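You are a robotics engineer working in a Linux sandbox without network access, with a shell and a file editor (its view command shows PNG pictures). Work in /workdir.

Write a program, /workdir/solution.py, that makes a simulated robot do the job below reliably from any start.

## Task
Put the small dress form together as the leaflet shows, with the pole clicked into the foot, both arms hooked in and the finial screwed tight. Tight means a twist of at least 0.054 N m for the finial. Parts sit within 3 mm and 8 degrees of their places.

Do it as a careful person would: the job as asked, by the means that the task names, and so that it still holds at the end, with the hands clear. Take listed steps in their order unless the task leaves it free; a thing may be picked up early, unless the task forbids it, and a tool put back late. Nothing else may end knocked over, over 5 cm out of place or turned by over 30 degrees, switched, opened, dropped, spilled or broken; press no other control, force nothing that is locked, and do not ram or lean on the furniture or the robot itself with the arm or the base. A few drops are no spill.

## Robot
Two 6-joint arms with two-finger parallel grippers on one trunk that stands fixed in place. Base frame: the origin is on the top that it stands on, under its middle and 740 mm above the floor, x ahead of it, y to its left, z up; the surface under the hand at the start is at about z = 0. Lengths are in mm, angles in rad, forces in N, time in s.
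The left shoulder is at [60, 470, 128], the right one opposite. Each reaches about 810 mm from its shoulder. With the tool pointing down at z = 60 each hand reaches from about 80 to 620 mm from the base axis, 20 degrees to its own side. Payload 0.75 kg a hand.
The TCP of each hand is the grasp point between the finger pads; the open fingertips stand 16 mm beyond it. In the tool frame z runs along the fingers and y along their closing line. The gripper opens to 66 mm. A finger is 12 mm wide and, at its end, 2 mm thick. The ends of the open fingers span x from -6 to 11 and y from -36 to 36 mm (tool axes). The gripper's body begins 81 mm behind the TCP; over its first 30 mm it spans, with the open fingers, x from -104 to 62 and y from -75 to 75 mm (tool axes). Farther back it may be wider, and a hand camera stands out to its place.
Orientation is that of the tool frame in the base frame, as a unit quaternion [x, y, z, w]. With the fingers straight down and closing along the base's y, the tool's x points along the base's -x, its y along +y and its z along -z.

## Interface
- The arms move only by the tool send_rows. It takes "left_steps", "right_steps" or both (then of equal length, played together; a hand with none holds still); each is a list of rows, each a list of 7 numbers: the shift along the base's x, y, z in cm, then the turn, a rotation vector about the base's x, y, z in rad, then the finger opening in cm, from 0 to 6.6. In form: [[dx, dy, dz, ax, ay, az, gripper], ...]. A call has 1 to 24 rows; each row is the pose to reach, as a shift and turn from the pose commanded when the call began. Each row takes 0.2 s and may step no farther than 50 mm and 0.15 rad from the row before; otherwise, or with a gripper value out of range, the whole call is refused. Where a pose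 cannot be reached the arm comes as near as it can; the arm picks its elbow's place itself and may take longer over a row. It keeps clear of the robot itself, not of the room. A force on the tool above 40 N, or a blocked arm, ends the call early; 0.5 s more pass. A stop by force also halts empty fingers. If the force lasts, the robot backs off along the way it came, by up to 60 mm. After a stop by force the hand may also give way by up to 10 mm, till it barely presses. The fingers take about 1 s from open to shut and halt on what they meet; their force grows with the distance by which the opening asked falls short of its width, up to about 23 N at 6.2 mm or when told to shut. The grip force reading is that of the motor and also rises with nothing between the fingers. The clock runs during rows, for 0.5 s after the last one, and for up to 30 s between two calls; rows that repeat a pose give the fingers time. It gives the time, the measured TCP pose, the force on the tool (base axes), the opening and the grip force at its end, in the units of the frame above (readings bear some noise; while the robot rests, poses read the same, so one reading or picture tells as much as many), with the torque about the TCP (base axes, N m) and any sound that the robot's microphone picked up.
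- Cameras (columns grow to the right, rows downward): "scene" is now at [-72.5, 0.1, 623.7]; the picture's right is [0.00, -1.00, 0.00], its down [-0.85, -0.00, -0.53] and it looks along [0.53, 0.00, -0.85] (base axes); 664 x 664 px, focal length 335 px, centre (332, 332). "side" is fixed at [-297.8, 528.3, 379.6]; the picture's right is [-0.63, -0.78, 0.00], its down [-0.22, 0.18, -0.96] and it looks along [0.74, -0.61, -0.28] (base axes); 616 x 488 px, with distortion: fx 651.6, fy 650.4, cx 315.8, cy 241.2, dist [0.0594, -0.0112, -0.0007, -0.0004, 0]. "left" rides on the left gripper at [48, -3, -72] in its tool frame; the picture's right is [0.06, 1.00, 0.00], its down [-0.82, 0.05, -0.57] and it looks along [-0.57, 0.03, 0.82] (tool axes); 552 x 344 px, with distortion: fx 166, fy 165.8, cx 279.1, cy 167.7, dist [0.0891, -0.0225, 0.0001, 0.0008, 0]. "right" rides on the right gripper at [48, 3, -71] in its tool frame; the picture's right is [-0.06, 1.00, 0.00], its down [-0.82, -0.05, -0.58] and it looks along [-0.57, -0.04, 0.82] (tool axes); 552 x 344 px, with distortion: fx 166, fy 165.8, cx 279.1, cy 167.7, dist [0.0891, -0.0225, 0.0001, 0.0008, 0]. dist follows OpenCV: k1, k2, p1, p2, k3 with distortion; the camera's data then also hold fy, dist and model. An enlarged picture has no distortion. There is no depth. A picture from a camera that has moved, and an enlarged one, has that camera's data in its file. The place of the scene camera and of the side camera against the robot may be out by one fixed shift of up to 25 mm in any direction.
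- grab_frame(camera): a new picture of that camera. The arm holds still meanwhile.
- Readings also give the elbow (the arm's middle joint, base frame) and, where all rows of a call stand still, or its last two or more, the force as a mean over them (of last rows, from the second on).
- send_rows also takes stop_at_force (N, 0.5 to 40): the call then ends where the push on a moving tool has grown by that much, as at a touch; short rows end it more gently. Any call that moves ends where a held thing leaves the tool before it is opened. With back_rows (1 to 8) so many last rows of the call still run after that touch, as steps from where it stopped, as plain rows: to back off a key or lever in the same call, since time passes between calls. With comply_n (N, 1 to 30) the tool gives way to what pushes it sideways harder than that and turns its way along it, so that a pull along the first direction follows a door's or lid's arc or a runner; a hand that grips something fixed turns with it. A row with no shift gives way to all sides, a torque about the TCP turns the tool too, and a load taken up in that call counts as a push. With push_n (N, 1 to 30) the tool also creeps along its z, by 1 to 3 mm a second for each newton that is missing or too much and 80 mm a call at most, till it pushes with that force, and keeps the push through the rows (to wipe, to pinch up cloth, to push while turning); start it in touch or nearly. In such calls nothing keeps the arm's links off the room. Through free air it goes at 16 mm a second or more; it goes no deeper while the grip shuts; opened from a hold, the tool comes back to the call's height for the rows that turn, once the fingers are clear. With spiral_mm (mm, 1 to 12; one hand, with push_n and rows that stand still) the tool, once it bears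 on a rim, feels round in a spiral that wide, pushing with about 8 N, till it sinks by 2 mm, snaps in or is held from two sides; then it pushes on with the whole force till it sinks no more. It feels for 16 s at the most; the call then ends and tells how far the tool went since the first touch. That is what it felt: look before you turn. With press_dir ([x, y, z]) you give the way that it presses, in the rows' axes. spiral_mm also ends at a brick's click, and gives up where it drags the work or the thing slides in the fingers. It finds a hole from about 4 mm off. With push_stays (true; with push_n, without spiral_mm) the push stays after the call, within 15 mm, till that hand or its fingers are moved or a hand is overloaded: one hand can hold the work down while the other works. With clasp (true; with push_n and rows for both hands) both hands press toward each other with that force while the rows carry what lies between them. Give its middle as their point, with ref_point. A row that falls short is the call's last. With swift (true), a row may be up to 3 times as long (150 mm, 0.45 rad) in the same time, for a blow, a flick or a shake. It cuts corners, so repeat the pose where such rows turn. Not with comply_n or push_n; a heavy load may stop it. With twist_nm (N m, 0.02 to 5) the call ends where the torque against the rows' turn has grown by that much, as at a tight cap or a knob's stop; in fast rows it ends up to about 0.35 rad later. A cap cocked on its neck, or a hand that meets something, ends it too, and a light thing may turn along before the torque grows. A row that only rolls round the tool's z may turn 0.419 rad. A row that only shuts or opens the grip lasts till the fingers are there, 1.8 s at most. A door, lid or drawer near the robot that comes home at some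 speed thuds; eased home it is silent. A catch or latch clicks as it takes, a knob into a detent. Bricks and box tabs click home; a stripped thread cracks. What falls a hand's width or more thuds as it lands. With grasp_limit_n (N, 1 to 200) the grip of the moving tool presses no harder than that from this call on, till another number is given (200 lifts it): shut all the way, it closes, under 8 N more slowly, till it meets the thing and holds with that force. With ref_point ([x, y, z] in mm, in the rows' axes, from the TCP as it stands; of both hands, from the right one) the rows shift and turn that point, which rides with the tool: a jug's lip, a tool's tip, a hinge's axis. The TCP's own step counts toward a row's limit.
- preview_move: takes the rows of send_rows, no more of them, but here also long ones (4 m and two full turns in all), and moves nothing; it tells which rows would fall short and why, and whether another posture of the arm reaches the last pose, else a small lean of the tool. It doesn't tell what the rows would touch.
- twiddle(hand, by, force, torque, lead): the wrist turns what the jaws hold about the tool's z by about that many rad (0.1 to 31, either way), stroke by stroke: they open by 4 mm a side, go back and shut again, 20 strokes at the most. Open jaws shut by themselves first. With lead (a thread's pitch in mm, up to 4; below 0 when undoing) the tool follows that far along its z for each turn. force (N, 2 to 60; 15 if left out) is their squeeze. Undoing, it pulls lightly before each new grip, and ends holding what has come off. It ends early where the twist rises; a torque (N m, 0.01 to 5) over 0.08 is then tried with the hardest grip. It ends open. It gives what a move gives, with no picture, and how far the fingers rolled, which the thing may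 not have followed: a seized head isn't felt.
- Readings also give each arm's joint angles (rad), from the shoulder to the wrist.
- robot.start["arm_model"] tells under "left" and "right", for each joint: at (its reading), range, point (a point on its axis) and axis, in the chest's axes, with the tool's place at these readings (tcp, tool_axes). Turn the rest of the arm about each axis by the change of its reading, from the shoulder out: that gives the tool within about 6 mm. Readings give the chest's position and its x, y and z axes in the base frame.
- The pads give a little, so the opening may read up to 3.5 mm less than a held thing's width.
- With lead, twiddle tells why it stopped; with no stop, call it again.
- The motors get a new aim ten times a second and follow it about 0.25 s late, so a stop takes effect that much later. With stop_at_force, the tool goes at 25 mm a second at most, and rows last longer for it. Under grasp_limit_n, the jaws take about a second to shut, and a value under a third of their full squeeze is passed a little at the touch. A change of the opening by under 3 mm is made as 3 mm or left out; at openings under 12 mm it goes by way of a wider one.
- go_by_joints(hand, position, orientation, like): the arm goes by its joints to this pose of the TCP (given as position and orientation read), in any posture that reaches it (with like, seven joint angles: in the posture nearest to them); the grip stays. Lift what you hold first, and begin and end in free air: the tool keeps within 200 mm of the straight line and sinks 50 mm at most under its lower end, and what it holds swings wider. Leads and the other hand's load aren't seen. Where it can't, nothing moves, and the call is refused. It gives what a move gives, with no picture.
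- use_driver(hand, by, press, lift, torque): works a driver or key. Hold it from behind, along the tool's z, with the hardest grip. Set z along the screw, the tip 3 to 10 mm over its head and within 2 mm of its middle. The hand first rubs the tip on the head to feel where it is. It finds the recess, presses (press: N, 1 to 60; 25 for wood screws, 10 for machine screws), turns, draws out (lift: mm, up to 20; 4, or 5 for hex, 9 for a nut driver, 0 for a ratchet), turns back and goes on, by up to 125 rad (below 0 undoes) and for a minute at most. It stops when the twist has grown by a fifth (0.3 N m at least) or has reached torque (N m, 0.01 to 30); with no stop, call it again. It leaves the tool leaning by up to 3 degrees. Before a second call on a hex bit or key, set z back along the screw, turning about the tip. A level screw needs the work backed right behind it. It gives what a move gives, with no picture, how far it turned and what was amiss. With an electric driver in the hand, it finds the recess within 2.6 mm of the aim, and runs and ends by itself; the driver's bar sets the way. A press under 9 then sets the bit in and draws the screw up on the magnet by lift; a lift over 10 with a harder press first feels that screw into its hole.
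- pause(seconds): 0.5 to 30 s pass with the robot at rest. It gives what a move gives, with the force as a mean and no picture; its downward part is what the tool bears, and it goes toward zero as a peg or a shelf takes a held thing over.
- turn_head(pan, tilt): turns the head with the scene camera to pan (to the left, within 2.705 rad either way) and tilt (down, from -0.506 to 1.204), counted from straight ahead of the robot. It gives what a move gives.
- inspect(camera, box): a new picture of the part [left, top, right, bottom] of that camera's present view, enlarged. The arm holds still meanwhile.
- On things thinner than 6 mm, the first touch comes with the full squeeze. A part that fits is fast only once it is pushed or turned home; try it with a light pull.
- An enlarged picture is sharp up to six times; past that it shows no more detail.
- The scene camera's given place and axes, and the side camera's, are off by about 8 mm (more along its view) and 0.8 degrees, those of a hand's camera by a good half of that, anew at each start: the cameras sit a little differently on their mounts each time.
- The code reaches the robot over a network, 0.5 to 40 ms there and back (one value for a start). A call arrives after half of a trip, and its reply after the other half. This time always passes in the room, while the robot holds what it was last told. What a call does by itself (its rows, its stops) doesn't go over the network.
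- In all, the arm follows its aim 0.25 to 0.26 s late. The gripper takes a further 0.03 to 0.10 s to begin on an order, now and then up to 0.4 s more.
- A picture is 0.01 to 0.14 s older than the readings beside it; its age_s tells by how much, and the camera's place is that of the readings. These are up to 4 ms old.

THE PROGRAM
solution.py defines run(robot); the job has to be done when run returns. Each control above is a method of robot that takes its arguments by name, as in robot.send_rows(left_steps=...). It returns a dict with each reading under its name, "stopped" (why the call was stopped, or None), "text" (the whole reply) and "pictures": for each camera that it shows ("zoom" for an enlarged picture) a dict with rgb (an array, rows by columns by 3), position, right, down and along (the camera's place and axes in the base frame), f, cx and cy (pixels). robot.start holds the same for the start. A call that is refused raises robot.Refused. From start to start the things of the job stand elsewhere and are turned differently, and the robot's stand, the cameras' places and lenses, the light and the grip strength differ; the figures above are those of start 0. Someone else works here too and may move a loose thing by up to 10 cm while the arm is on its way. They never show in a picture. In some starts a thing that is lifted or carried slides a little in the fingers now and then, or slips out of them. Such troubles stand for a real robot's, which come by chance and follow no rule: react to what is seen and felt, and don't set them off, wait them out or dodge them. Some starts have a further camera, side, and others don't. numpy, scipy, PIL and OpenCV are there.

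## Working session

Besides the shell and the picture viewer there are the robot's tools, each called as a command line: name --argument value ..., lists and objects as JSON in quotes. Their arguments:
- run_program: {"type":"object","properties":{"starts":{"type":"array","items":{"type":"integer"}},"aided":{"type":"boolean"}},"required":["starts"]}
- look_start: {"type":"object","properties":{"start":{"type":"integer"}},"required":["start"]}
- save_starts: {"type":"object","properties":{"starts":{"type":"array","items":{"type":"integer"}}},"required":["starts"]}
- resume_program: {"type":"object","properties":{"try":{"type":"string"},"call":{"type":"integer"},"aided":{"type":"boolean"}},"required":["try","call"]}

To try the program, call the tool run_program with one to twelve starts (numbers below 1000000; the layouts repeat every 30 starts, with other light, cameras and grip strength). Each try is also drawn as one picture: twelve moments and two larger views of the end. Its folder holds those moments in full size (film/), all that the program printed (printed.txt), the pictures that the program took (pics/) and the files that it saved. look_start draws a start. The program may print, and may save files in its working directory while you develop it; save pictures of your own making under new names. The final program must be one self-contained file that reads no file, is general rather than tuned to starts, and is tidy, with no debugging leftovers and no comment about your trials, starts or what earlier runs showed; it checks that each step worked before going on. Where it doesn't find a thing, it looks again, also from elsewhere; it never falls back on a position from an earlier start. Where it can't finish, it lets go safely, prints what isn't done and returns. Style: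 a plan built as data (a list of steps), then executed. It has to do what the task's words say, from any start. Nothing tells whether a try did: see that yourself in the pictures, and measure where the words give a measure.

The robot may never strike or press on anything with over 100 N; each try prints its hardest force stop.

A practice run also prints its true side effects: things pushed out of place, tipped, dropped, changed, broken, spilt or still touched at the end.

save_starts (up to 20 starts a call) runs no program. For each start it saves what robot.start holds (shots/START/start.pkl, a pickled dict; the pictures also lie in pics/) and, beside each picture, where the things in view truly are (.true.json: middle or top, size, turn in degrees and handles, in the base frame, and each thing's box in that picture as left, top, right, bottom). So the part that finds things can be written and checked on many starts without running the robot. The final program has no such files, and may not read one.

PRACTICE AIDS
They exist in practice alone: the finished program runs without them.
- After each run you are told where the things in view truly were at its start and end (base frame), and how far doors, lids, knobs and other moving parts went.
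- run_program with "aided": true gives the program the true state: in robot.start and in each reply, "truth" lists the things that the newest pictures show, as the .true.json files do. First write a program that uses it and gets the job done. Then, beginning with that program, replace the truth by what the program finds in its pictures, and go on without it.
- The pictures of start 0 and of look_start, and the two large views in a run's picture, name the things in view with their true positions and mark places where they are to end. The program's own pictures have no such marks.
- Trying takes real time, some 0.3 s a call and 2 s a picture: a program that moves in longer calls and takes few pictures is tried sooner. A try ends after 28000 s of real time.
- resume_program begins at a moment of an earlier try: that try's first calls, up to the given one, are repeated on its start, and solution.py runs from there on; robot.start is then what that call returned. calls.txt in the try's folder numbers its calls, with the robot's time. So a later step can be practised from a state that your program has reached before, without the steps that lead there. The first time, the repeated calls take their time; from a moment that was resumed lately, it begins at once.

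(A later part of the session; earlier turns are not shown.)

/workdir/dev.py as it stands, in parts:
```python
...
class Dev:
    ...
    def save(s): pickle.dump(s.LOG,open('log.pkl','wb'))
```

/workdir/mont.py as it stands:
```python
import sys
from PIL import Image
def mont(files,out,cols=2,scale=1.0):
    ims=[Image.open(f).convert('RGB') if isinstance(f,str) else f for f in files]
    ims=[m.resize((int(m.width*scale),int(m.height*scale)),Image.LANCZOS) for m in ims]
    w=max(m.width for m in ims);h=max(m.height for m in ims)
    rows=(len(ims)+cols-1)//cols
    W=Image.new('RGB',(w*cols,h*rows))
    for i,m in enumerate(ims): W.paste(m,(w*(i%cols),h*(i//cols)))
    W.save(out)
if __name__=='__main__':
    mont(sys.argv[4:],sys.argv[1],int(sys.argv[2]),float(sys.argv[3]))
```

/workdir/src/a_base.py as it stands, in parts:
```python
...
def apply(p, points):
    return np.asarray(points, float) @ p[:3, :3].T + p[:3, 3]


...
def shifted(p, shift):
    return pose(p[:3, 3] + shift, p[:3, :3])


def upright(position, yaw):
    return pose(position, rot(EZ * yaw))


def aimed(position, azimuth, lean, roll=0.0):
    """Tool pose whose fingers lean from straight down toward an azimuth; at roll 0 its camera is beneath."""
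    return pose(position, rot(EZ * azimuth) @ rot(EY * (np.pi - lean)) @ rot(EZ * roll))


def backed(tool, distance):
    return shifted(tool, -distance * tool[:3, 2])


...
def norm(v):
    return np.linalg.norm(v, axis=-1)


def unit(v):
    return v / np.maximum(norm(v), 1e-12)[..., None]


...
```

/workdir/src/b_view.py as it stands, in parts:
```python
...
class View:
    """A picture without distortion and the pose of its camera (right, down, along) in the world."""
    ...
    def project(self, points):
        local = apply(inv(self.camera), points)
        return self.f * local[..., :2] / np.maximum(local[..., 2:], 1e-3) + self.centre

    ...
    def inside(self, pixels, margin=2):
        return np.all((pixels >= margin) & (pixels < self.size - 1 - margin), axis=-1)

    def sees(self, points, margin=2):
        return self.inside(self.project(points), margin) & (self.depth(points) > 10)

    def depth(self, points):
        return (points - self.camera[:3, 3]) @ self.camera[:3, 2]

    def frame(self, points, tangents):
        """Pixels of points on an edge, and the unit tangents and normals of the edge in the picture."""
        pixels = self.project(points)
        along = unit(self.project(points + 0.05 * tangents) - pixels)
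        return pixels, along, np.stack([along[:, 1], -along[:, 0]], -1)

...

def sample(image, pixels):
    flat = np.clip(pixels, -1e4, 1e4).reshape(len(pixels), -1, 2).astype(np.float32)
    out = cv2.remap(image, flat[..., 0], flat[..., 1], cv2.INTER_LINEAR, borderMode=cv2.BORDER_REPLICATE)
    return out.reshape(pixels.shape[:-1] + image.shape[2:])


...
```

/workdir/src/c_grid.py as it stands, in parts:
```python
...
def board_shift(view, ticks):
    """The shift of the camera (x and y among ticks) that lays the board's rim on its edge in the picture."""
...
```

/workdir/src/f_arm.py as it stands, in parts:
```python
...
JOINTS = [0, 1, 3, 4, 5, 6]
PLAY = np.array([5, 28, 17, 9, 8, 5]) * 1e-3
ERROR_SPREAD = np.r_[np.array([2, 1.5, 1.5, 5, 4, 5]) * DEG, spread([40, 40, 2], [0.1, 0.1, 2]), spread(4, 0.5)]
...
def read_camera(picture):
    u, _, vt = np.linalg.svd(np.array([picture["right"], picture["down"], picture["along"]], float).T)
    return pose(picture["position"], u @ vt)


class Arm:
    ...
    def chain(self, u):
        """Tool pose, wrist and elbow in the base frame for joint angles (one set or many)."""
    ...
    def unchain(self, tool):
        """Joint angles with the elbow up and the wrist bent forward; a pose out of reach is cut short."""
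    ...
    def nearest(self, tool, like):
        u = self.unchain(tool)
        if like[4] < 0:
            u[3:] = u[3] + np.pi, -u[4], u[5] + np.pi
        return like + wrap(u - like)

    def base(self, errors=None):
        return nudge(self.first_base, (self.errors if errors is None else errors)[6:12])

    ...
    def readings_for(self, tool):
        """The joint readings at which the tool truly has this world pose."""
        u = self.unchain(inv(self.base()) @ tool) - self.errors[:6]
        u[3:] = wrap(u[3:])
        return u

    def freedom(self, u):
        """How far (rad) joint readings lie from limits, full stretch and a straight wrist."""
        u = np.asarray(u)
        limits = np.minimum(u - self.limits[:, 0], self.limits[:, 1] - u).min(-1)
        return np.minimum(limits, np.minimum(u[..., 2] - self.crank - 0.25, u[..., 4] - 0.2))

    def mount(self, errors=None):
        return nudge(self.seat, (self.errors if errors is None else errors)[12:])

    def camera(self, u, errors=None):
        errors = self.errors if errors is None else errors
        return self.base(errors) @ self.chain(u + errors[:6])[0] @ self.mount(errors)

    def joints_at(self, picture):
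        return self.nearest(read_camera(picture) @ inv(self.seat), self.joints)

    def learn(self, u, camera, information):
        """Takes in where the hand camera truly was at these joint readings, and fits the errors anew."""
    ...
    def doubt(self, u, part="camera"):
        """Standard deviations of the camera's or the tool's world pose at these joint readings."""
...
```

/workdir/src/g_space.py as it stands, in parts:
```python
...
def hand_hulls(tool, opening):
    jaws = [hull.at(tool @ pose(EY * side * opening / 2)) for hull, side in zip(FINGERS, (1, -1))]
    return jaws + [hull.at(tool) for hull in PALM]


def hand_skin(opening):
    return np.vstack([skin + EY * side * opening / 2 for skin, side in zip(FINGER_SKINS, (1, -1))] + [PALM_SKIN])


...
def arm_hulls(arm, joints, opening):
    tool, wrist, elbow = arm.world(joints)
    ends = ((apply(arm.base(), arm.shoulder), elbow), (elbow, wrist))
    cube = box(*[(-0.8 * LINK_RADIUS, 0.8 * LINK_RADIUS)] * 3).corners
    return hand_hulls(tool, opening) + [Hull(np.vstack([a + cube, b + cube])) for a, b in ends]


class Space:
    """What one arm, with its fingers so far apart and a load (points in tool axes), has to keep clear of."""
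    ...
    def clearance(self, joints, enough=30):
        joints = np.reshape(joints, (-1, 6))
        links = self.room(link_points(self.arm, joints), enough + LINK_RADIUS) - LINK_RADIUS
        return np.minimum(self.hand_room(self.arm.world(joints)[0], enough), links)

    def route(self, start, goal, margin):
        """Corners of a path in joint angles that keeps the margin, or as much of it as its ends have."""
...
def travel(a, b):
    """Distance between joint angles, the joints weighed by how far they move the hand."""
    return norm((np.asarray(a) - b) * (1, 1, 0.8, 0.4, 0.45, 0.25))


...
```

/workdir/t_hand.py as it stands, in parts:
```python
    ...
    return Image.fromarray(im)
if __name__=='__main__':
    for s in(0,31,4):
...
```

```bash
cd /workdir && cat > t2.py <<'E'
from lib import *
def torque(a,u):
    def pot(u):
        t,w,e=a.chain(u); return np.array([t[2,2],t[2,0],w[2]/100,e[2]/100])
    return np.array([(pot(u+1e-4*k)-pot(u))/1e-4 for k in np.eye(6)])
Bs=[];ys=[];JJ=[];Ws=[];TT=[];k=0
for s in(0,34):
    d=np.load(f'runs/011_start{s}/d.npy'); r=pickle.load(open(f'shots/{s}/start.pkl','rb'))
    for sg,h in((1,'left'),(-1,'right')):
        a=Arm(h,r); e=d[(d[:,0]==sg)&(d[:,2]==1)]; c,q=e[:,3:9],e[:,9:]
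        lag=(c-q)*1e3; mid=(lag[::2]+lag[1::2])/2; u=q[::2]; Ws.append(np.abs(lag[::2]-lag[1::2]))
        T=np.array([torque(a,x) for x in u]); TT.append(T)
        def J(x): return np.array([gap(a.chain(x+1e-4*k)[0],a.chain(x)[0])/1e-4 for k in np.eye(6)]).T
        Js=np.array([J(x) for x in u]); Ji=np.linalg.inv(Js); R=a.chain(u)[0][:,:3,:3]
        B=np.zeros((len(u),6,24+24)); B[:,:,6*k:6*k+3]=Ji[:,:,:3]*5e3; B[:,:,6*k+3:6*k+6]=Ji[:,:,3:]@R*20
        for j in range(6): B[:,j,24+4*j:28+4*j]=T[:,j]*10
        Bs.append(B);ys.append(mid);JJ.append(Js);k+=1
B=np.concatenate(Bs);y=np.concatenate(ys);Js=np.concatenate(JJ);W=np.concatenate(Ws);T=np.concatenate(TT)
Wh=Js*np.array([1e-3,1e-3,1e-3,.4,.4,.4])[:,None]
A=(Wh@B).reshape(-1,48); x=np.linalg.solve(A.T@A+np.eye(48),A.T@(Wh@y[:,:,None]).ravel()); res=y-B@x
print(res.std(0),(Js@res[:,:,None])[:,:,0].std(0)*[1e-3,1e-3,1e-3,1,1,1]); print(x[:24].reshape(4,6)*[5,5,5,20,20,20]); print(x[24:].reshape(6,4)*10)
g=np.abs((T*x[24:].reshape(6,4)*10).sum(2))
for j in range(6): print(j,np.median(W[:,j]),np.polyfit(g[:,j]+1e-6*np.arange(len(g)),W[:,j],1),g[:,j].mean())
E
python t2.py
cat > exp3.py <<'E'
exec(open('/workdir/lib.py').read())
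def run(robot):
    rig=Rig(robot); arm=rig.arms[0]
    print(robot.preview_move(left_steps=[[0,0,1,0,0,0,6.6]])['text'])
    u=arm.joints.copy(); u[1]-=.25
    T=aimed((230,arm.sign*370,330),0,0)
    rig.follow(arm,[arm.joints,u,arm.readings_for(T)])
    r=robot.go_by_joints(hand='left',position=T[:3,3].tolist(),orientation=Rotation.from_matrix(T[:3,:3]).as_quat().tolist()); rig.note(r); print(r['text'][:300],gap(T,arm.read)); arm.aim=T
    print(robot.preview_move(left_steps=[[0,0,90,0,0,0,6.6]])['text'])
    d=np.full(6,.04); u=arm.unchain(T); o=[]
    for k in(1,-1,1):
        rig.send(arm,[arm.chain(u+k*d)[0]]); o.append((u+k*d-arm.joints)*1e3)
    print((o[1]+o[2])/2,o[2]-o[1])
E
cp exp3.py solution.py
```

```text
[3.09 3.98 6.44 2.41 3.7  4.33] [0.87 0.96 0.78 1.53 1.75 1.66]
[[ -0.11  -0.06  -6.64 -12.63  13.37  -0.96]
 [  0.24   1.13  -8.79  16.94  14.02  -1.53]
 [  1.21  -1.22  -8.06 -16.15  12.22  -0.59]
 [  0.57   0.54  -7.71  13.16  13.21   0.07]]
[[ 0.    0.    0.    0.  ]
 [ 2.39 -1.24  4.21  1.86]
 [ 2.04  0.64  2.14  0.  ]
 [ 8.55  0.04  0.    0.  ]
 [ 3.02 -0.71  0.    0.  ]
 [ 0.   -3.32  0.    0.  ]]
0 7.321774303981178 [21087.37     6.24] 0.0
1 34.996962004446395 [ 1.1  16.82] 17.15759300127189
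2 17.53438286766118 [-1.99 30.51] 6.571956606189616
3 10.061122909429669 [-0.59 12.  ] 2.9206828596163694
4 12.295189417720952 [-0.75 12.34] 0.9315545714234152
5 10.344599611366245 [-10.44  11.39] 0.10923929547857701
```

run_program --starts '[0]' --aided true

```text
start 0: the program ran to its end; ended at 8 s after 7 calls; force stops 0; side effects: none; picture: runs/012_start0/film.png
truly, at the start (base frame, mm): wooden stem middle [264.0, -187.0, 24.0], turned -42.0 degrees; hip block middle [299.0, 101.0, 28.0], turned -6.0 degrees; waist block middle [415.0, -185.0, 23.0], turned -173.0 degrees; chest block middle [374.0, -325.0, 26.0], turned -173.0 degrees; shoulder block middle [427.0, 264.0, 23.0], turned -36.0 degrees; neck block middle [147.0, -103.0, 11.0], turned -35.0 degrees; neck plate middle [258.0, 272.0, 14.0], turned -148.0 degrees; padded arm middle [280.0, -42.0, 17.0], turned 0.0 degrees; padded arm middle [466.0, -38.0, 17.0], turned -180.0 degrees; square pole middle [485.0, 95.0, 123.0], turned -90.0 degrees; finial middle [418.0, 115.0, 22.0], turned -101.0 degrees; dress form foot middle [380.0, -40.0, 32.0], turned -90.0 degrees; brown project board middle [470.0, -40.0, 19.0], turned -90.0 degrees; leaflet middle [634.0, -40.0, 142.0], turned -90.0 degrees
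truly, at the end (base frame, mm): wooden stem middle [264.0, -187.0, 24.0], turned -42.0 degrees; hip block middle [299.0, 101.0, 28.0], turned -6.0 degrees; waist block middle [415.0, -185.0, 23.0], turned -173.0 degrees; chest block middle [374.0, -325.0, 26.0], turned -173.0 degrees; shoulder block middle [427.0, 264.0, 23.0], turned -36.0 degrees; neck block middle [147.0, -103.0, 11.0], turned -35.0 degrees; neck plate middle [258.0, 272.0, 14.0], turned -148.0 degrees; padded arm middle [280.0, -42.0, 17.0], turned 0.0 degrees; padded arm middle [466.0, -38.0, 17.0], turned -180.0 degrees; square pole middle [485.0, 95.0, 123.0], turned -90.0 degrees; finial middle [418.0, 115.0, 22.0], turned -101.0 degrees; dress form foot middle [380.0, -40.0, 32.0], turned -90.0 degrees; brown project board middle [470.0, -40.0, 19.0], turned -90.0 degrees; leaflet middle [634.0, -40.0, 142.0], turned -90.0 degrees
every row is in reach
clock: 4.7
left_position: [229.5, 370.8, 330.7]
left_orientation: [0.002, 1.0, 0.002, 0.0]
left_contact_force: [1.1, 1.0, 7.2]
left_torque: [0.15, 0.44, -0.07]
left_gripper_width: 66.0
left_finger_force: 0.1
left_joint angles: [0.532, -0.471, 0.0, 1.674, -0.002, 1.943, 0.527]
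left_elbow: [-12.0, 512 [ 0.5 -0.8 -0.7 -0.  -0.   0. ]
left hand would fall short: row 1 (row 1: joint 5 at its end (1 is at the shoulder); short by 825.0 mm and 0.0 rad; no clear posture reaches the last pose from here)
[-3.06 -8.71 -4.67  1.8  -1.23 -4.85] [14.92 26.01 10.06 -2.14 15.89 11.94]
```

```bash
cd /workdir && python - <<'E'
s=open('src/f_arm.py').read()
s=s.replace("PLAY = np.array([5, 28, 17, 9, 8, 5]) * 1e-3","""PLAY = np.array([6, 30, 17, 9, 9, 7]) * 1e-3
DROOP = np.array([[0, 0, 0], [2.4, 4.2, 1.9], [2.0, 2.1, 0], [8.5, 0, 0], [3.0, 0, 0], [0, 0, 0]]) * 1e-3""")
s=s.replace('''    def joints_at(self, picture):
        return self.nearest(read_camera(picture) @ inv(self.seat), self.joints)

''','')
s=s.replace('''    def base(self, errors=None):''','''    def droop(self, u):
        """What has to be added to each joint's aim to make up for the weight of hand, wrist and elbow."""
        tool, wrist, elbow = self.chain(u + 1e-3 * np.eye(7, 6))
        heights = np.c_[tool[:, 2, 2], wrist[:, 2] / 100, elbow[:, 2] / 100]
        return np.sum(DROOP * (heights[:6] - heights[6]), 1) / 1e-3

    def base(self, errors=None):''')
open('src/f_arm.py','w').write(s)
s=open('src/h_rig.py').read()
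s=s.replace("aims.append(arm.chain(joints + arm.sag + arm.lead)[0])","aims.append(arm.chain(joints + arm.droop(joints) + arm.sag + arm.lead)[0])")
s=s.replace("arm.sag = np.clip(arm.sag + 0.8 * moved * (path[-1] - arm.joints), -0.04, 0.04)","arm.sag = np.clip(arm.sag + 0.5 * moved * (path[-1] - arm.joints), -0.015, 0.015)")
s=s.replace('''        ease = [path''','''        arm.sag = arm.sag * np.exp(-travel(corners[0], corners[-1]))
        ease = [path''')
s=s.replace('''        picture = self.picture(arm.side, part)
        return View(picture, arm.camera(arm.joints_at(picture)))''','''        return View(self.picture(arm.side, part), camera)''')
s=s.replace('''    def jaws(self''','''    def anchor(self, arm):
        """Makes the present pose the commanded one, from which rows count."""
        turn = Rotation.from_matrix(arm.read[:3, :3]).as_quat()
        aim = arm.read
        self.note(self.robot.go_by_joints(hand=arm.side, position=aim[:3, 3].tolist(), orientation=turn.tolist()))
        arm.aim, arm.sag, arm.lead = aim, np.zeros(6), np.zeros(6)

    def jaws(self''')
s=s.replace("def sight_grid(self, arm, view=None):","def sight_grid(self, arm, landmarks, view=None):")
s=s.replace('''            if not arm.sightings:
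                views.append(View(self.picture(arm.side), guess))
                guess = shifted(guess, board_shift(views[1], GRID_STEP * np.arange(-1, 2)))
''','''            views.append(View(self.picture(arm.side), guess))
            hand = hand_hulls(guess @ inv(arm.mount()), arm.opening)
            reach = np.ceil(3 * doubt[:2].max() / 10)
            guess = shifted(guess, outline_shift(views[1], landmarks, hand, 10 * np.arange(-min(reach, 7), min(reach, 7) + 1)))
''')
open('src/h_rig.py','w').write(s)
s=open('src/d_shape.py').read()
s=s.replace('''class Fit:''','''def outline_shift(view, things, blockers, ticks):
    """The shift of the camera (x and y among ticks) that lays the edges of things on those in the picture."""
    seen = [seen_pieces(thing.shape, thing.place, view, blockers)[1:3] for thing in things]
    points, tangents = (np.vstack(column) for column in zip(*seen))
    level = cv2.GaussianBlur(view.log.mean(2), (0, 0), 1.2)
    slope = np.stack(np.gradient(level)[::-1], -1)

    def score(shift):
        pixels, _, normals = view.frame(points - shift, tangents)
        return np.minimum(np.abs(np.sum(sample(slope, pixels) * normals, 1)), 0.08).sum()

    return max((np.array([x, y, 0]) for x in ticks for y in ticks), key=score)


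class Fit:''')
open('src/d_shape.py','w').write(s)
E
cat > src/e_parts.py <<'E'
# ---------------------------------------------------------------- the parts of the kit

HOLE = 9.6


def block(rings, band=None, holes=()):
    shape = Shape().loft(rings).hole(0, rings[-1][0], HOLE).hole(0, 0, HOLE, -1)
    for x, width in holes:
        shape.hole(x, rings[-1][0], width)
    return shape.band(rings, *band) if band else shape


class Part:
    def __init__(self, name, shape):
        self.name, self.shape, self.place = name, shape, None

    def hulls(self, place=None):
        return [hull.at(self.place if place is None else place) for hull in self.shape.hulls]


def kit():
    return [
        Part("dress form foot", Shape().loft([(0, 65, 65), (8.8, 66, 66), (11, 65, 65), (12, 40, 40)], 96, rims=(0.5, 0))
             .loft([(12, 14, 14), (45, 14, 14)], 4, rims=(0, 1)).hole(0, 45, HOLE)),
        Part("wooden stem", block([(0, 13, 13), (12, 16, 16), (30, 12, 12)])),
        Part("hip block", block([(0, 41, 28), (20, 42, 29), (38, 39, 27)], (18.6, 20.9))),
        Part("waist block", block([(0, 39, 27), (27, 31, 22)], (22.5, 24.8))),
        Part("chest block", block([(0, 31, 22), (34, 40, 28)], (24, 26.5))),
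        Part("shoulder block", block([(0, 40, 28), (16, 44, 23), (27, 43, 16)], holes=((31, 6.6), (-31, 6.6)))),
        Part("neck block", block([(0, 16.5, 15.5), (22, 12, 12)])),
        Part("neck plate", block([(0, 13.5, 13.5), (9, 13.5, 13.5)])),
    ]
E
cat > devc.py <<'E'
# dev helpers on top of lib (exec after lib)
def truth_parts(robot,r=None):
    tr=(r or robot.start)['truth']; foot=np.array([t for t in robot.start['truth'] if 'foot' in t['name']][0]['centre'])*(1,1,0)
    P=[]
    for p in kit():
        for t in tr:
            if t['name']==p.name and p.place is None: p.place=upright(np.r_[(t['centre']-foot)[:2],t['foot_top_z'][0]],t['yaw']*DEG); P.append(p)
    return foot,P
def startup(robot):
    rig=Rig(robot); foot,P=truth_parts(robot)
    for arm in rig.arms:
        u=arm.joints.copy(); u[1]-=.25
        rig.follow(arm,[arm.joints,u,arm.readings_for(aimed((230,arm.sign*370,330),0,0))]); rig.anchor(arm); arm.park=arm.joints
    rig.note(robot.turn_head(pan=0.0,tilt=1.0)); rig.place_scene_camera()
    hulls=[box((100,110),(130,140),(0,237)),box((158,350),(-210,210),(0,274)),cylinder(-foot,60,0,700)]+[h for p in P for h in p.hulls()]
    for arm in rig.arms:
        s=arm.sign
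        sp=Space(arm,hulls+arm_hulls(rig.other(arm),rig.other(arm).joints,66),66)
        for x,y,z,az,lean,roll in [(-50,200,200,-90,0,0),(-60,220,150,-150,0,0),(-50,120,130,-90,40,0),(0,230,130,0,35,0),(-60,180,130,180,35,0),(-80,0,150,-45,30,60),(-80,0,150,-45,30,-60)]:
            u=arm.readings_for(aimed((x,s*y,z),s*az*DEG,lean*DEG,s*roll*DEG))
            if arm.freedom(u)<.05 or sp.clearance(u,40)[0]<35: print('skip'); continue
            rig.follow(arm,sp.route(arm.joints,u,35))
            e=arm.camera(arm.joints); ok=rig.sight_grid(arm,P); g=gap(arm.camera(arm.joints),e)
            if not ok: print('no grid')
        print(arm.side,arm.errors[:6]/DEG,arm.base()[:3,3]+foot,arm.errors[12:15],arm.doubt(arm.joints,'tool')[:3])
        rig.follow(arm,sp.route(arm.joints,arm.park,35))
    return rig,foot,P,hulls
def pack(v): return dict(rgb=v.rgb.astype(np.uint8),f=v.f,cx=v.centre[0]+.5,cy=v.centre[1]+.5),v.camera
E
cat > exp4.py <<'E'
exec(open('/workdir/lib.py').read()); exec(open('/workdir/devc.py').read())
def run(robot):
    rig,foot,P,hulls=startup(robot); out={}
    fin=np.array([t for t in robot.start['truth'] if t['name']=='finial'][0]['centre'])-foot
    cube=lambda c,r:box(*[(x-r,x+r) for x in c]).corners
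    T={'arm':((-100,-2,17),60),'brk':((-108,-45,17),25),'tip':((105,135,228),15),'holder':((105,135,25),25),'fin':(fin,16),'foot':((0,0,25),50)}
    for k,(c,r) in T.items(): out['s',k]=pack(rig.scene_view(cube(c,r)))
    for arm in rig.arms:
        s=arm.sign; sp=Space(arm,hulls+[cylinder(fin,14,0,34),box((-125,-78),(-60,60),(0,30)),box((64,110),(-60,60),(0,30))]+arm_hulls(rig.other(arm),rig.other(arm).joints,66),66)
        todo=[('arm',-s*90,0,70),('arm',0,45,60),('brk',-s*90,50,40),('brk',180,45,30),('brk',-s*90,0,25),('brk',0,50,25),('foot',-s*60,40,50)]
        if s>0: todo+=[('tip',-90,80,15),('tip',-10,70,15),('holder',-90,45,50),('holder',-20,45,50)]
        if s*fin[1]>0: todo+=[('fin',-s*90,55,25),('fin',-s*20,55,25),('fin',-s*150,55,25)]
        for k,az,lean,d in todo:
            c,r=T[k]; W=backed(aimed(c,az*DEG,lean*DEG),d+16); W=shifted(W,-W[:3,0]*15); u=arm.readings_for(W)
            if arm.freedom(u)<.05 or sp.clearance(u,40)[0]<10: print('skip',k,az,arm.freedom(u),sp.clearance(u,40)); continue
            rig.follow(arm,sp.route(arm.joints,u,25)); m=[norm(gap(W,arm.tool())[:3])]
            for i in range(3): m.append(rig.settle(arm,W,.3,1))
            ok=rig.sight_grid(arm,P); print(k,ok,np.array(m))
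            out[arm.side,k,az,lean]=pack(rig.hand_view(arm,cube(c,r)))
        for j,W in enumerate([aimed((-120,s*60,200),-s*90*DEG,60*DEG),aimed((-120,s*60,200),-s*90*DEG,60*DEG,s*90*DEG)]):
            rig.follow(arm,sp.route(arm.joints,arm.readings_for(W),25))
            out['hand',arm.side,j]=(*pack(rig.scene_view(apply(arm.tool(),hand_skin(66))[::7][:60])),arm.tool(),arm.opening)
            out['own',arm.side,j]=(*pack(View(rig.picture(arm.side),arm.camera(arm.joints))),arm.tool(),arm.opening)
            rig.jaws(arm,30 if j==0 else 66)
        rig.follow(arm,sp.route(arm.joints,arm.park,25))
    pickle.dump(out,open('v.pkl','wb'))
E
cp exp4.py solution.py
```

```text
(no output)
```

run_program --starts '[3]' --aided true

```text
start 3: the program crashed; ended at 22 s after 14 calls; force stops 0; side effects: none; picture: runs/013_start3/film.png
truly, at the start (base frame, mm): wooden stem middle [120.0, -115.0, 24.0], turned -90.0 degrees; hip block middle [181.0, 298.0, 28.0], turned 41.0 degrees; waist block middle [351.0, -264.0, 23.0], turned -14.0 degrees; chest block middle [138.0, -248.0, 26.0], turned 148.0 degrees; shoulder block middle [276.0, 252.0, 23.0], turned 88.0 degrees; neck block middle [85.0, 126.0, 20.0], turned 29.0 degrees; neck plate middle [266.0, 115.0, 14.0], turned 5.0 degrees; padded arm middle [130.0, 8.0, 17.0], turned 0.0 degrees; padded arm middle [316.0, 12.0, 17.0], turned -180.0 degrees; square pole middle [331.0, 145.0, 123.0], turned -90.0 degrees; finial middle [226.0, -204.0, 22.0], turned 70.0 degrees; leaflet middle [484.0, 10.0, 142.0], turned -90.0 degrees; brown project board middle [320.0, 10.0, 19.0], turned -90.0 degrees; dress form foot middle [230.0, 10.0, 32.0], turned -90.0 degrees
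truly, at the end (base frame, mm): wooden stem middle [120.0, -115.0, 24.0], turned -90.0 degrees; hip block middle [181.0, 298.0, 28.0], turned 41.0 degrees; waist block middle [351.0, -264.0, 23.0], turned -14.0 degrees; chest block middle [138.0, -248.0, 26.0], turned 148.0 degrees; shoulder block middle [276.0, 252.0, 23.0], turned 88.0 degrees; neck block middle [85.0, 126.0, 20.0], turned 29.0 degrees; neck plate middle [266.0, 115.0, 14.0], turned 5.0 degrees; padded arm middle [130.0, 8.0, 17.0], turned 0.0 degrees; padded arm middle [316.0, 12.0, 17.0], turned -180.0 degrees; square pole middle [331.0, 145.0, 123.0], turned -90.0 degrees; finial middle [226.0, -204.0, 22.0], turned 70.0 degrees; dress form foot middle [230.0, 10.0, 32.0], turned -90.0 degrees; brown project board middle [320.0, 10.0, 19.0], turned -90.0 degrees; leaflet middle [484.0, 10.0, 142.0], turned -90.0 degrees
Traceback (most recent call last):
  File "solution.py", line 3, in run
    rig,foot,P,hulls=startup(robot); out={}
                     ~~~~~~~^^^^^^^
  File "<string>", line 23, in startup
  File "/workdir/src/h_rig.py", line 147, in sight_grid
    guess = shifted(guess, outline_shift(views[1], landmarks, hand, 10 * np.arange(-min(reach, 7), min(reach, 7) + 1)))
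                           ~~~~~~~~~~~~~^^^^^^^^^^^^^^^^^^^^^^^^^^^^^^^^^^^^^^^^^^^^^^^^^^^^^^^^^^^^^^^^^^^^^^^^^^^^^^
  File "/workdir/src/d_shape.py", line 162, in outline_shift
    return max((np.array([x, y, 0]) for x in ticks for y in ticks), key=score)
  File "/workdir/src/d_shape.py", line 160, in score
    return np.minimum(np.abs(np.sum(sample(slope, pixels) * normals, 1)), 0.08).sum()
                                    ~~~~~~^^^^^^^^^^^^^^^
  File "/workdir/src/b_view.py", line 54, in sample
    flat = np.clip(pixels, -1e4, 1e4).reshape(len(pixels), -1, 2).astype(np.float32)
           ~~~~~~~~~~~~~~~~~~~~~~~~~~~~~~~~~~^^^^^^^^^^^^^^^^^^^^
ValueError: cannot reshape array of size 0 into shape (0,newaxis,2)
```

```bash
cd /workdir && python - <<'E'
s=open('src/d_shape.py').read()
s=s.replace('''    keep = view.inside(view.project(points), 4) & (view.depth(points) > 10)
    for hull in blockers:
        keep[keep] = ~hull.hides(eye, points[keep], 0.7)
''','''    keep = view.sees(points, 4)
    for hull in blockers:
        if keep.any() and hull.distance(eye) > 6 and hull.in_way(eye, points[keep]):
            keep[keep] = ~hull.hides(eye, points[keep], 0.7)
''')
s=s.replace('''    def hides(self, eye, points, grow):''','''    def in_way(self, eye, points):
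        """Whether the body may stand between the eye and any of the points."""
        middle, reach = (self.low + self.high) / 2 - eye, norm(self.high - self.low) / 2 + 1
        rays = unit(points - eye)
        return norm(middle - np.maximum(rays @ middle, 0)[:, None] * rays).min() < reach

    def hides(self, eye, points, grow):''')
open('src/d_shape.py','w').write(s)
s=open('src/b_view.py').read()
s=s.replace('''def sample(image, pixels):
''','''def sample(image, pixels):
    if not len(pixels):
        return np.zeros(pixels.shape[:-1] + image.shape[2:], np.float32)
''')
open('src/b_view.py','w').write(s)
E
```

```text
(no output)
```

run_program --starts '[3]' --aided true

```text
start 3: the program ran to its end; ended at 203 s after 114 calls; force stops 0; side effects: none; picture: runs/014_start3/film.png
truly, at the start (base frame, mm): wooden stem middle [120.0, -115.0, 24.0], turned -90.0 degrees; hip block middle [181.0, 298.0, 28.0], turned 41.0 degrees; waist block middle [351.0, -264.0, 23.0], turned -14.0 degrees; chest block middle [138.0, -248.0, 26.0], turned 148.0 degrees; shoulder block middle [276.0, 252.0, 23.0], turned 88.0 degrees; neck block middle [85.0, 126.0, 20.0], turned 29.0 degrees; neck plate middle [266.0, 115.0, 14.0], turned 5.0 degrees; padded arm middle [130.0, 8.0, 17.0], turned 0.0 degrees; padded arm middle [316.0, 12.0, 17.0], turned -180.0 degrees; square pole middle [331.0, 145.0, 123.0], turned -90.0 degrees; finial middle [226.0, -204.0, 22.0], turned 70.0 degrees; leaflet middle [484.0, 10.0, 142.0], turned -90.0 degrees; brown project board middle [320.0, 10.0, 19.0], turned -90.0 degrees; dress form foot middle [230.0, 10.0, 32.0], turned -90.0 degrees
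truly, at the end (base frame, mm): wooden stem middle [120.0, -115.0, 24.0], turned -90.0 degrees; hip block middle [181.0, 298.0, 28.0], turned 41.0 degrees; waist block middle [351.0, -264.0, 23.0], turned -14.0 degrees; chest block middle [138.0, -248.0, 26.0], turned 148.0 degrees; shoulder block middle [276.0, 252.0, 23.0], turned 88.0 degrees; neck block middle [85.0, 126.0, 20.0], turned 29.0 degrees; neck plate middle [266.0, 115.0, 14.0], turned 5.0 degrees; padded arm middle [130.0, 8.0, 17.0], turned 0.0 degrees; padded arm middle [316.0, 12.0, 17.0], turned -180.0 degrees; square pole middle [331.0, 145.0, 123.0], turned -90.0 degrees; finial middle [226.0, -204.0, 22.0], turned 70.0 degrees
no grid
skip
skip
skip
left [ 0.14  0.28 -0.55 -0.64  1.11  1.83] [ 3.87  3.61 -0.68] [1.33 1.66 0.54] [0.75 0.45 1.55]
skip
skip
right [-0.18 -0.1  -0.    0.46  1.34 -1.36] [ 3.92 -0.53  0.03] [-2.21 -2.48 -7.91] [0.38 0.4  0.81]
skip arm -90 0.7446661286343125 [-6.27]
skip arm 0 0.6687008499271978 [-55.06]
skip brk -90 -0.05331038287980433 [-5.87]
brk True [4.07 1.37 3.65 1.54]
skip brk -90 0.5507331883582852 [-7.94]
skip brk 0 0.4726526449372159 [-58.76]
foot False [2.29 1.38 1.47 0.7 ]
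skip tip -90 0.9093183656752251 [-0.71]
tip False [1.82 1.77 2.13 0.17]
skip holder -90 0.5416526691905219 [-14.19]
holder True [2.41 0.71 0.76 0.76]
skip arm 90 0.6915897145360316 [-6.27]
skip arm 0 0.6231441148474982 [-55.06]
skip brk 90 0.02924802109410435 [15.78]
brk False [2.28 1.45 1.22 1.8 ]
skip brk 90 0.7924856601871155 [-14.27]
skip brk 0 0.6817469089949941 [-58.76]
foot False [1.17 1.36 1.37 0.24]
skip fin 90 0.3894777456198484 [6.42]
skip fin 20 0.4666589461847077 [0.73]
skip fin 150 0.566892589764262 [7.73]
```

```bash
cd /workdir && cat > rec.py <<'E'
import pickle,glob,numpy as np,copy,os
from PIL import Image
def strip(r):
    r=dict(r); r['pictures']={k:{a:b for a,b in p.items() if a!='rgb'} for k,p in r.get('pictures',{}).items()}; return r
class Recorder:
    def __init__(s,robot):
        s._r=robot; s.start=robot.start; s.Refused=robot.Refused; s.n=0; s.f=open('rec.pkl','wb'); s.last=robot.start
        pickle.dump(('start',{},strip(robot.start)),s.f)
    def __getattr__(s,name):
        def call(**k):
            s.n+=1
            try: r=getattr(s._r,name)(**k)
            except s.Refused as e: pickle.dump((name,k,{'refused':str(e)}),s.f); s.f.flush(); raise
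            pickle.dump((name,k,strip(r)),s.f); s.f.flush(); s.last=r; return r
        return call
def load(d):
    f=open(d+'/rec.pkl','rb'); L=[]
    while True:
        try: L.append(pickle.load(f))
        except Exception: return L
class End(BaseException): pass
class Replay:
    class Refused(Exception): pass
    def __init__(s,d,stop=10**9):
        s.d=d; s.L=load(d); s.n=0; s.stop=stop; s.files={}
        for f in sorted(glob.glob(d+'/pics/*.png'),key=lambda f:int(os.path.basename(f).split('_')[0])): s.files.setdefault(os.path.basename(f).split('_')[1][:-4],[]).append(f)
        s.start=s.fill(s.L[0][2]); s.last=s.start
    def fill(s,r):
        r=copy.deepcopy(r)
        for k,p in r['pictures'].items(): s.file=s.files[k].pop(0); p['rgb']=np.array(Image.open(s.file).convert('RGB'))
        return r
    def __getattr__(s,name):
        def call(**k):
            s.n+=1
            if s.n>=min(len(s.L),s.stop): raise End()
            n,kk,r=s.L[s.n]
            if n!=name: print('replay diverged at',s.n,n,name); raise End()
            if 'refused' in r: raise s.Refused(r['refused'])
            s.last=s.fill(r); return s.last
        return call
E
cd runs/014_start3/pics; ls | grep png | tr '\n' ' '; python - <<'E'
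exec(open('/workdir/lib.py').read())
V=pickle.load(open('../v.pkl','rb')); print(list(V))
mont([Image.fromarray(v[0]['rgb']).resize((int(400*v[0]['rgb'].shape[1]/v[0]['rgb'].shape[0]*(.65 if k[0]!='s' else 1)),int(400*(.65 if k[0]!='s' else 1)))) for k,v in V.items() if k[0] in('s','left','right')],'/workdir/m1.png',4,1)
E
```

```text
000_left.png 000_right.png 000_scene.png 000_side.png 009_scene.png 010_zoom.png 011_zoom.png 012_zoom.png 016_zoom.png 017_left.png 020_zoom.png 021_left.png 024_zoom.png 025_left.png 028_zoom.png 029_left.png 035_zoom.png 036_right.png 039_zoom.png 040_right.png 042_zoom.png 043_right.png 048_zoom.png 053_zoom.png 057_zoom.png 058_zoom.png 059_zoom.png 060_zoom.png 061_zoom.png 062_zoom.png 071_zoom.png 072_left.png 073_zoom.png 080_zoom.png 081_zoom.png 088_zoom.png 089_zoom.png 095_zoom.png 096_zoom.png 100_zoom.png 101_left.png 104_zoom.png 105_left.png 118_zoom.png 119_zoom.png 128_zoom.png 129_zoom.png 131_zoom.png 132_right.png 136_zoom.png 137_right.png [('s', 'arm'), ('s', 'brk'), ('s', 'tip'), ('s', 'holder'), ('s', 'fin'), ('s', 'foot'), ('left', 'brk', 180, 45), ('left', 'foot', -60, 40), ('left', 'tip', -10, 70), ('left', 'holder', -20, 45), ('hand', 'left', 0), ('own', 'left', 0), ('hand', 'left', 1), ('own', 'left', 1), ('right', 'brk', 180, 45), ('right', 'foot', 60, 40), ('hand', 'right', 0), ('own', 'right', 0), ('hand', 'right', 1), ('own', 'right', 1)]
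```

View /workdir/m1.png

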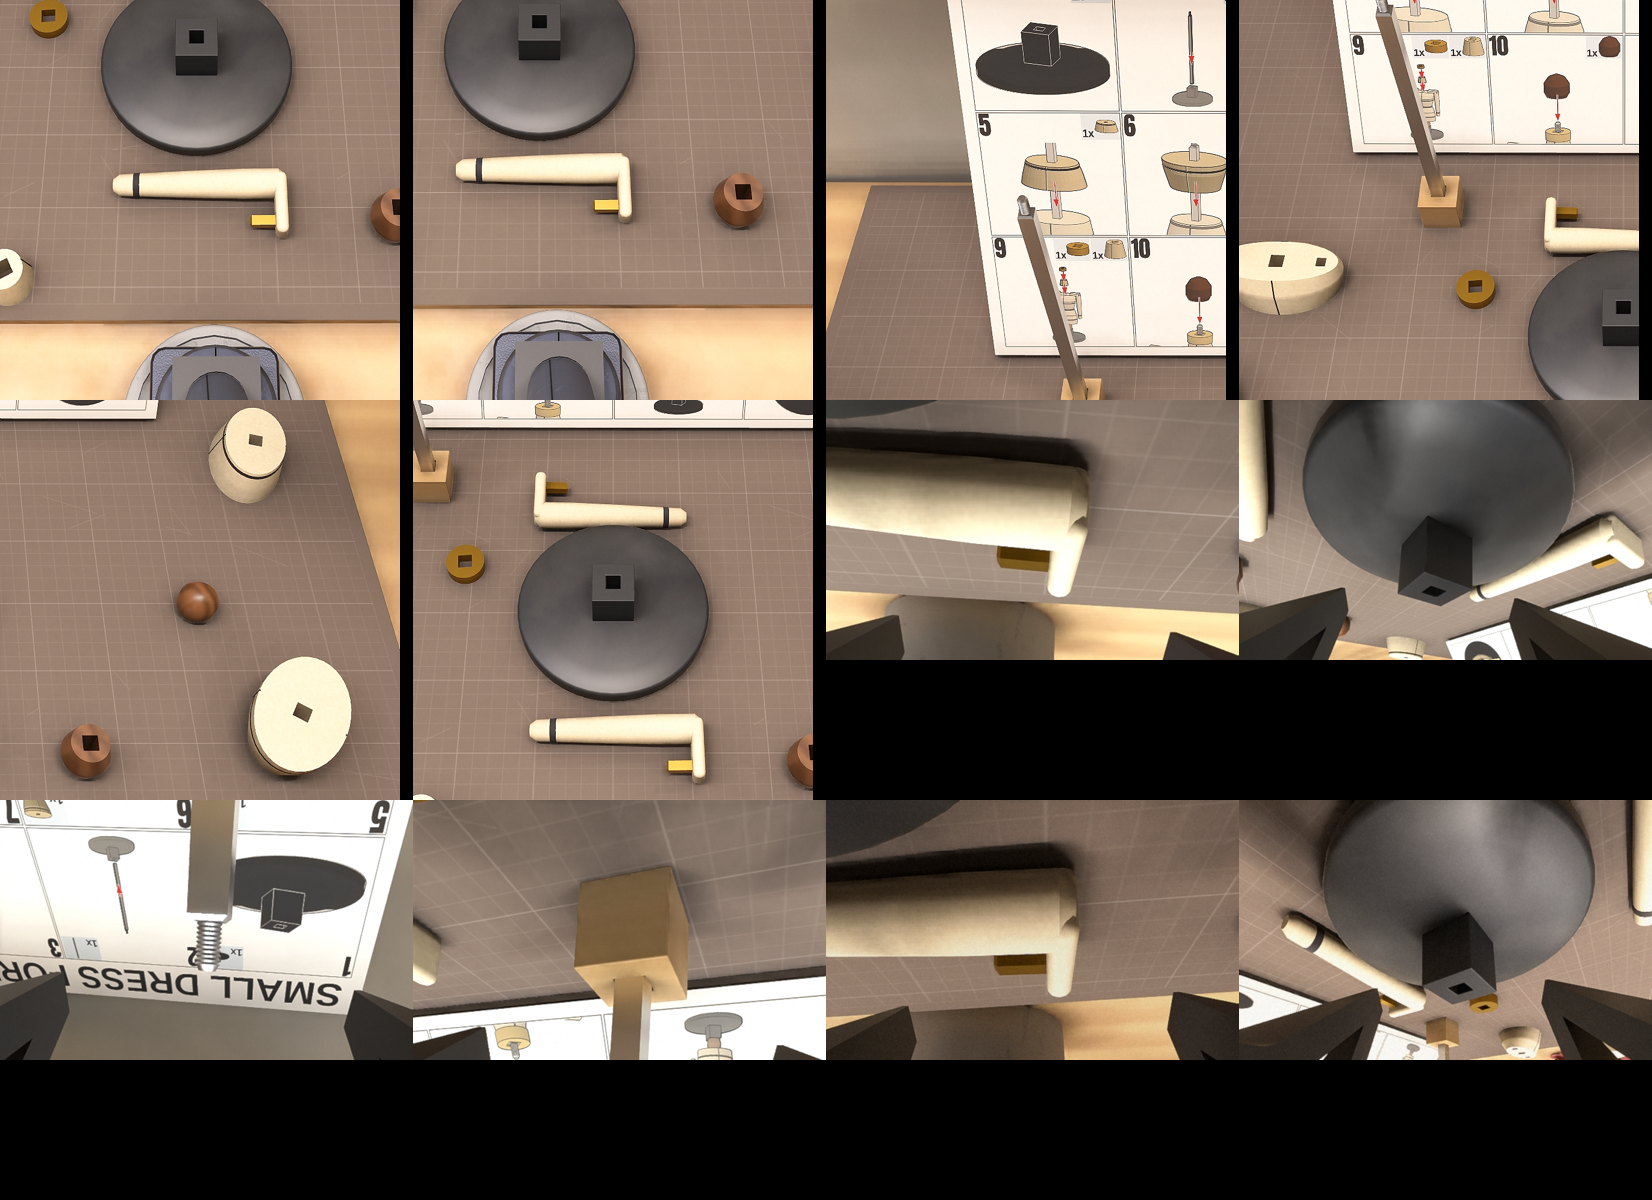

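```bash
cd /workdir && cat > t4.py <<'E'
exec(open('/workdir/lib.py').read())
def ortho(v,T,ax,rng0,rng1,level,S=4,st=10,gam=.8):
    A=np.arange(*rng0,1/S);B=np.arange(*rng1,1/S); X=np.zeros((len(B),len(A),3)); X[...,ax[0]]=A[None];X[...,ax[1]]=B[:,None];X[...,3-sum(ax)]=level
    im=(255*(sample(v.rgb,v.project(apply(T,X))).clip(0,255)/255)**gam).astype(np.uint8).copy()
    for a in range(-300,300,st):
        if rng0[0]<=a<rng0[1]:
            x=int((a-rng0[0])*S); im[::5,x]=(0,255,255); cv2.putText(im,str(a),(x-10,12),0,.4,(255,0,0),1,cv2.LINE_AA)
        if rng1[0]<=a<rng1[1]:
            y=int((a-rng1[0])*S); im[y,::5]=(0,255,255); cv2.putText(im,str(a),(0,y+4),0,.4,(255,0,0),1,cv2.LINE_AA)
    return Image.fromarray(im)
V=pickle.load(open('runs/014_start3/v.pkl','rb')); G=lambda *k:View(*V[k][:2])
if __name__=='__main__':
    I=np.eye(4)
    a=ortho(G('s','brk'),I,(1,0),(-65,62),(-128,-70),17,8)
    print(G('s','brk').camera[:3,3],G('left','tip',-10,70).camera[:3,3])
    v=G('left','tip',-10,70); d=np.array([101.5,135,228])-v.camera[:3,3]
    b=ortho(v,upright((101.5,135,0),np.arctan2(d[1],d[0])),(1,2),(-16,16),(205,245),0,16,5,1.5)
    c=ortho(G('left','brk',180,45),I,(1,0),(-65,-15),(-128,-70),17,8)
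    W=Image.new('RGB',(1540,930)); W.paste(a,(0,0)); W.paste(b,(1020,0)); W.paste(c,(0,466)); W.paste(ortho(G('right','brk',180,45),I,(1,0),(-65,-15),(-128,-70),17,8),(410,466)); W.save('m1.png')
E
python t4.py
```

```text
[-307.05    0.15  626.22] [ -1.92 151.46 231.25]
```

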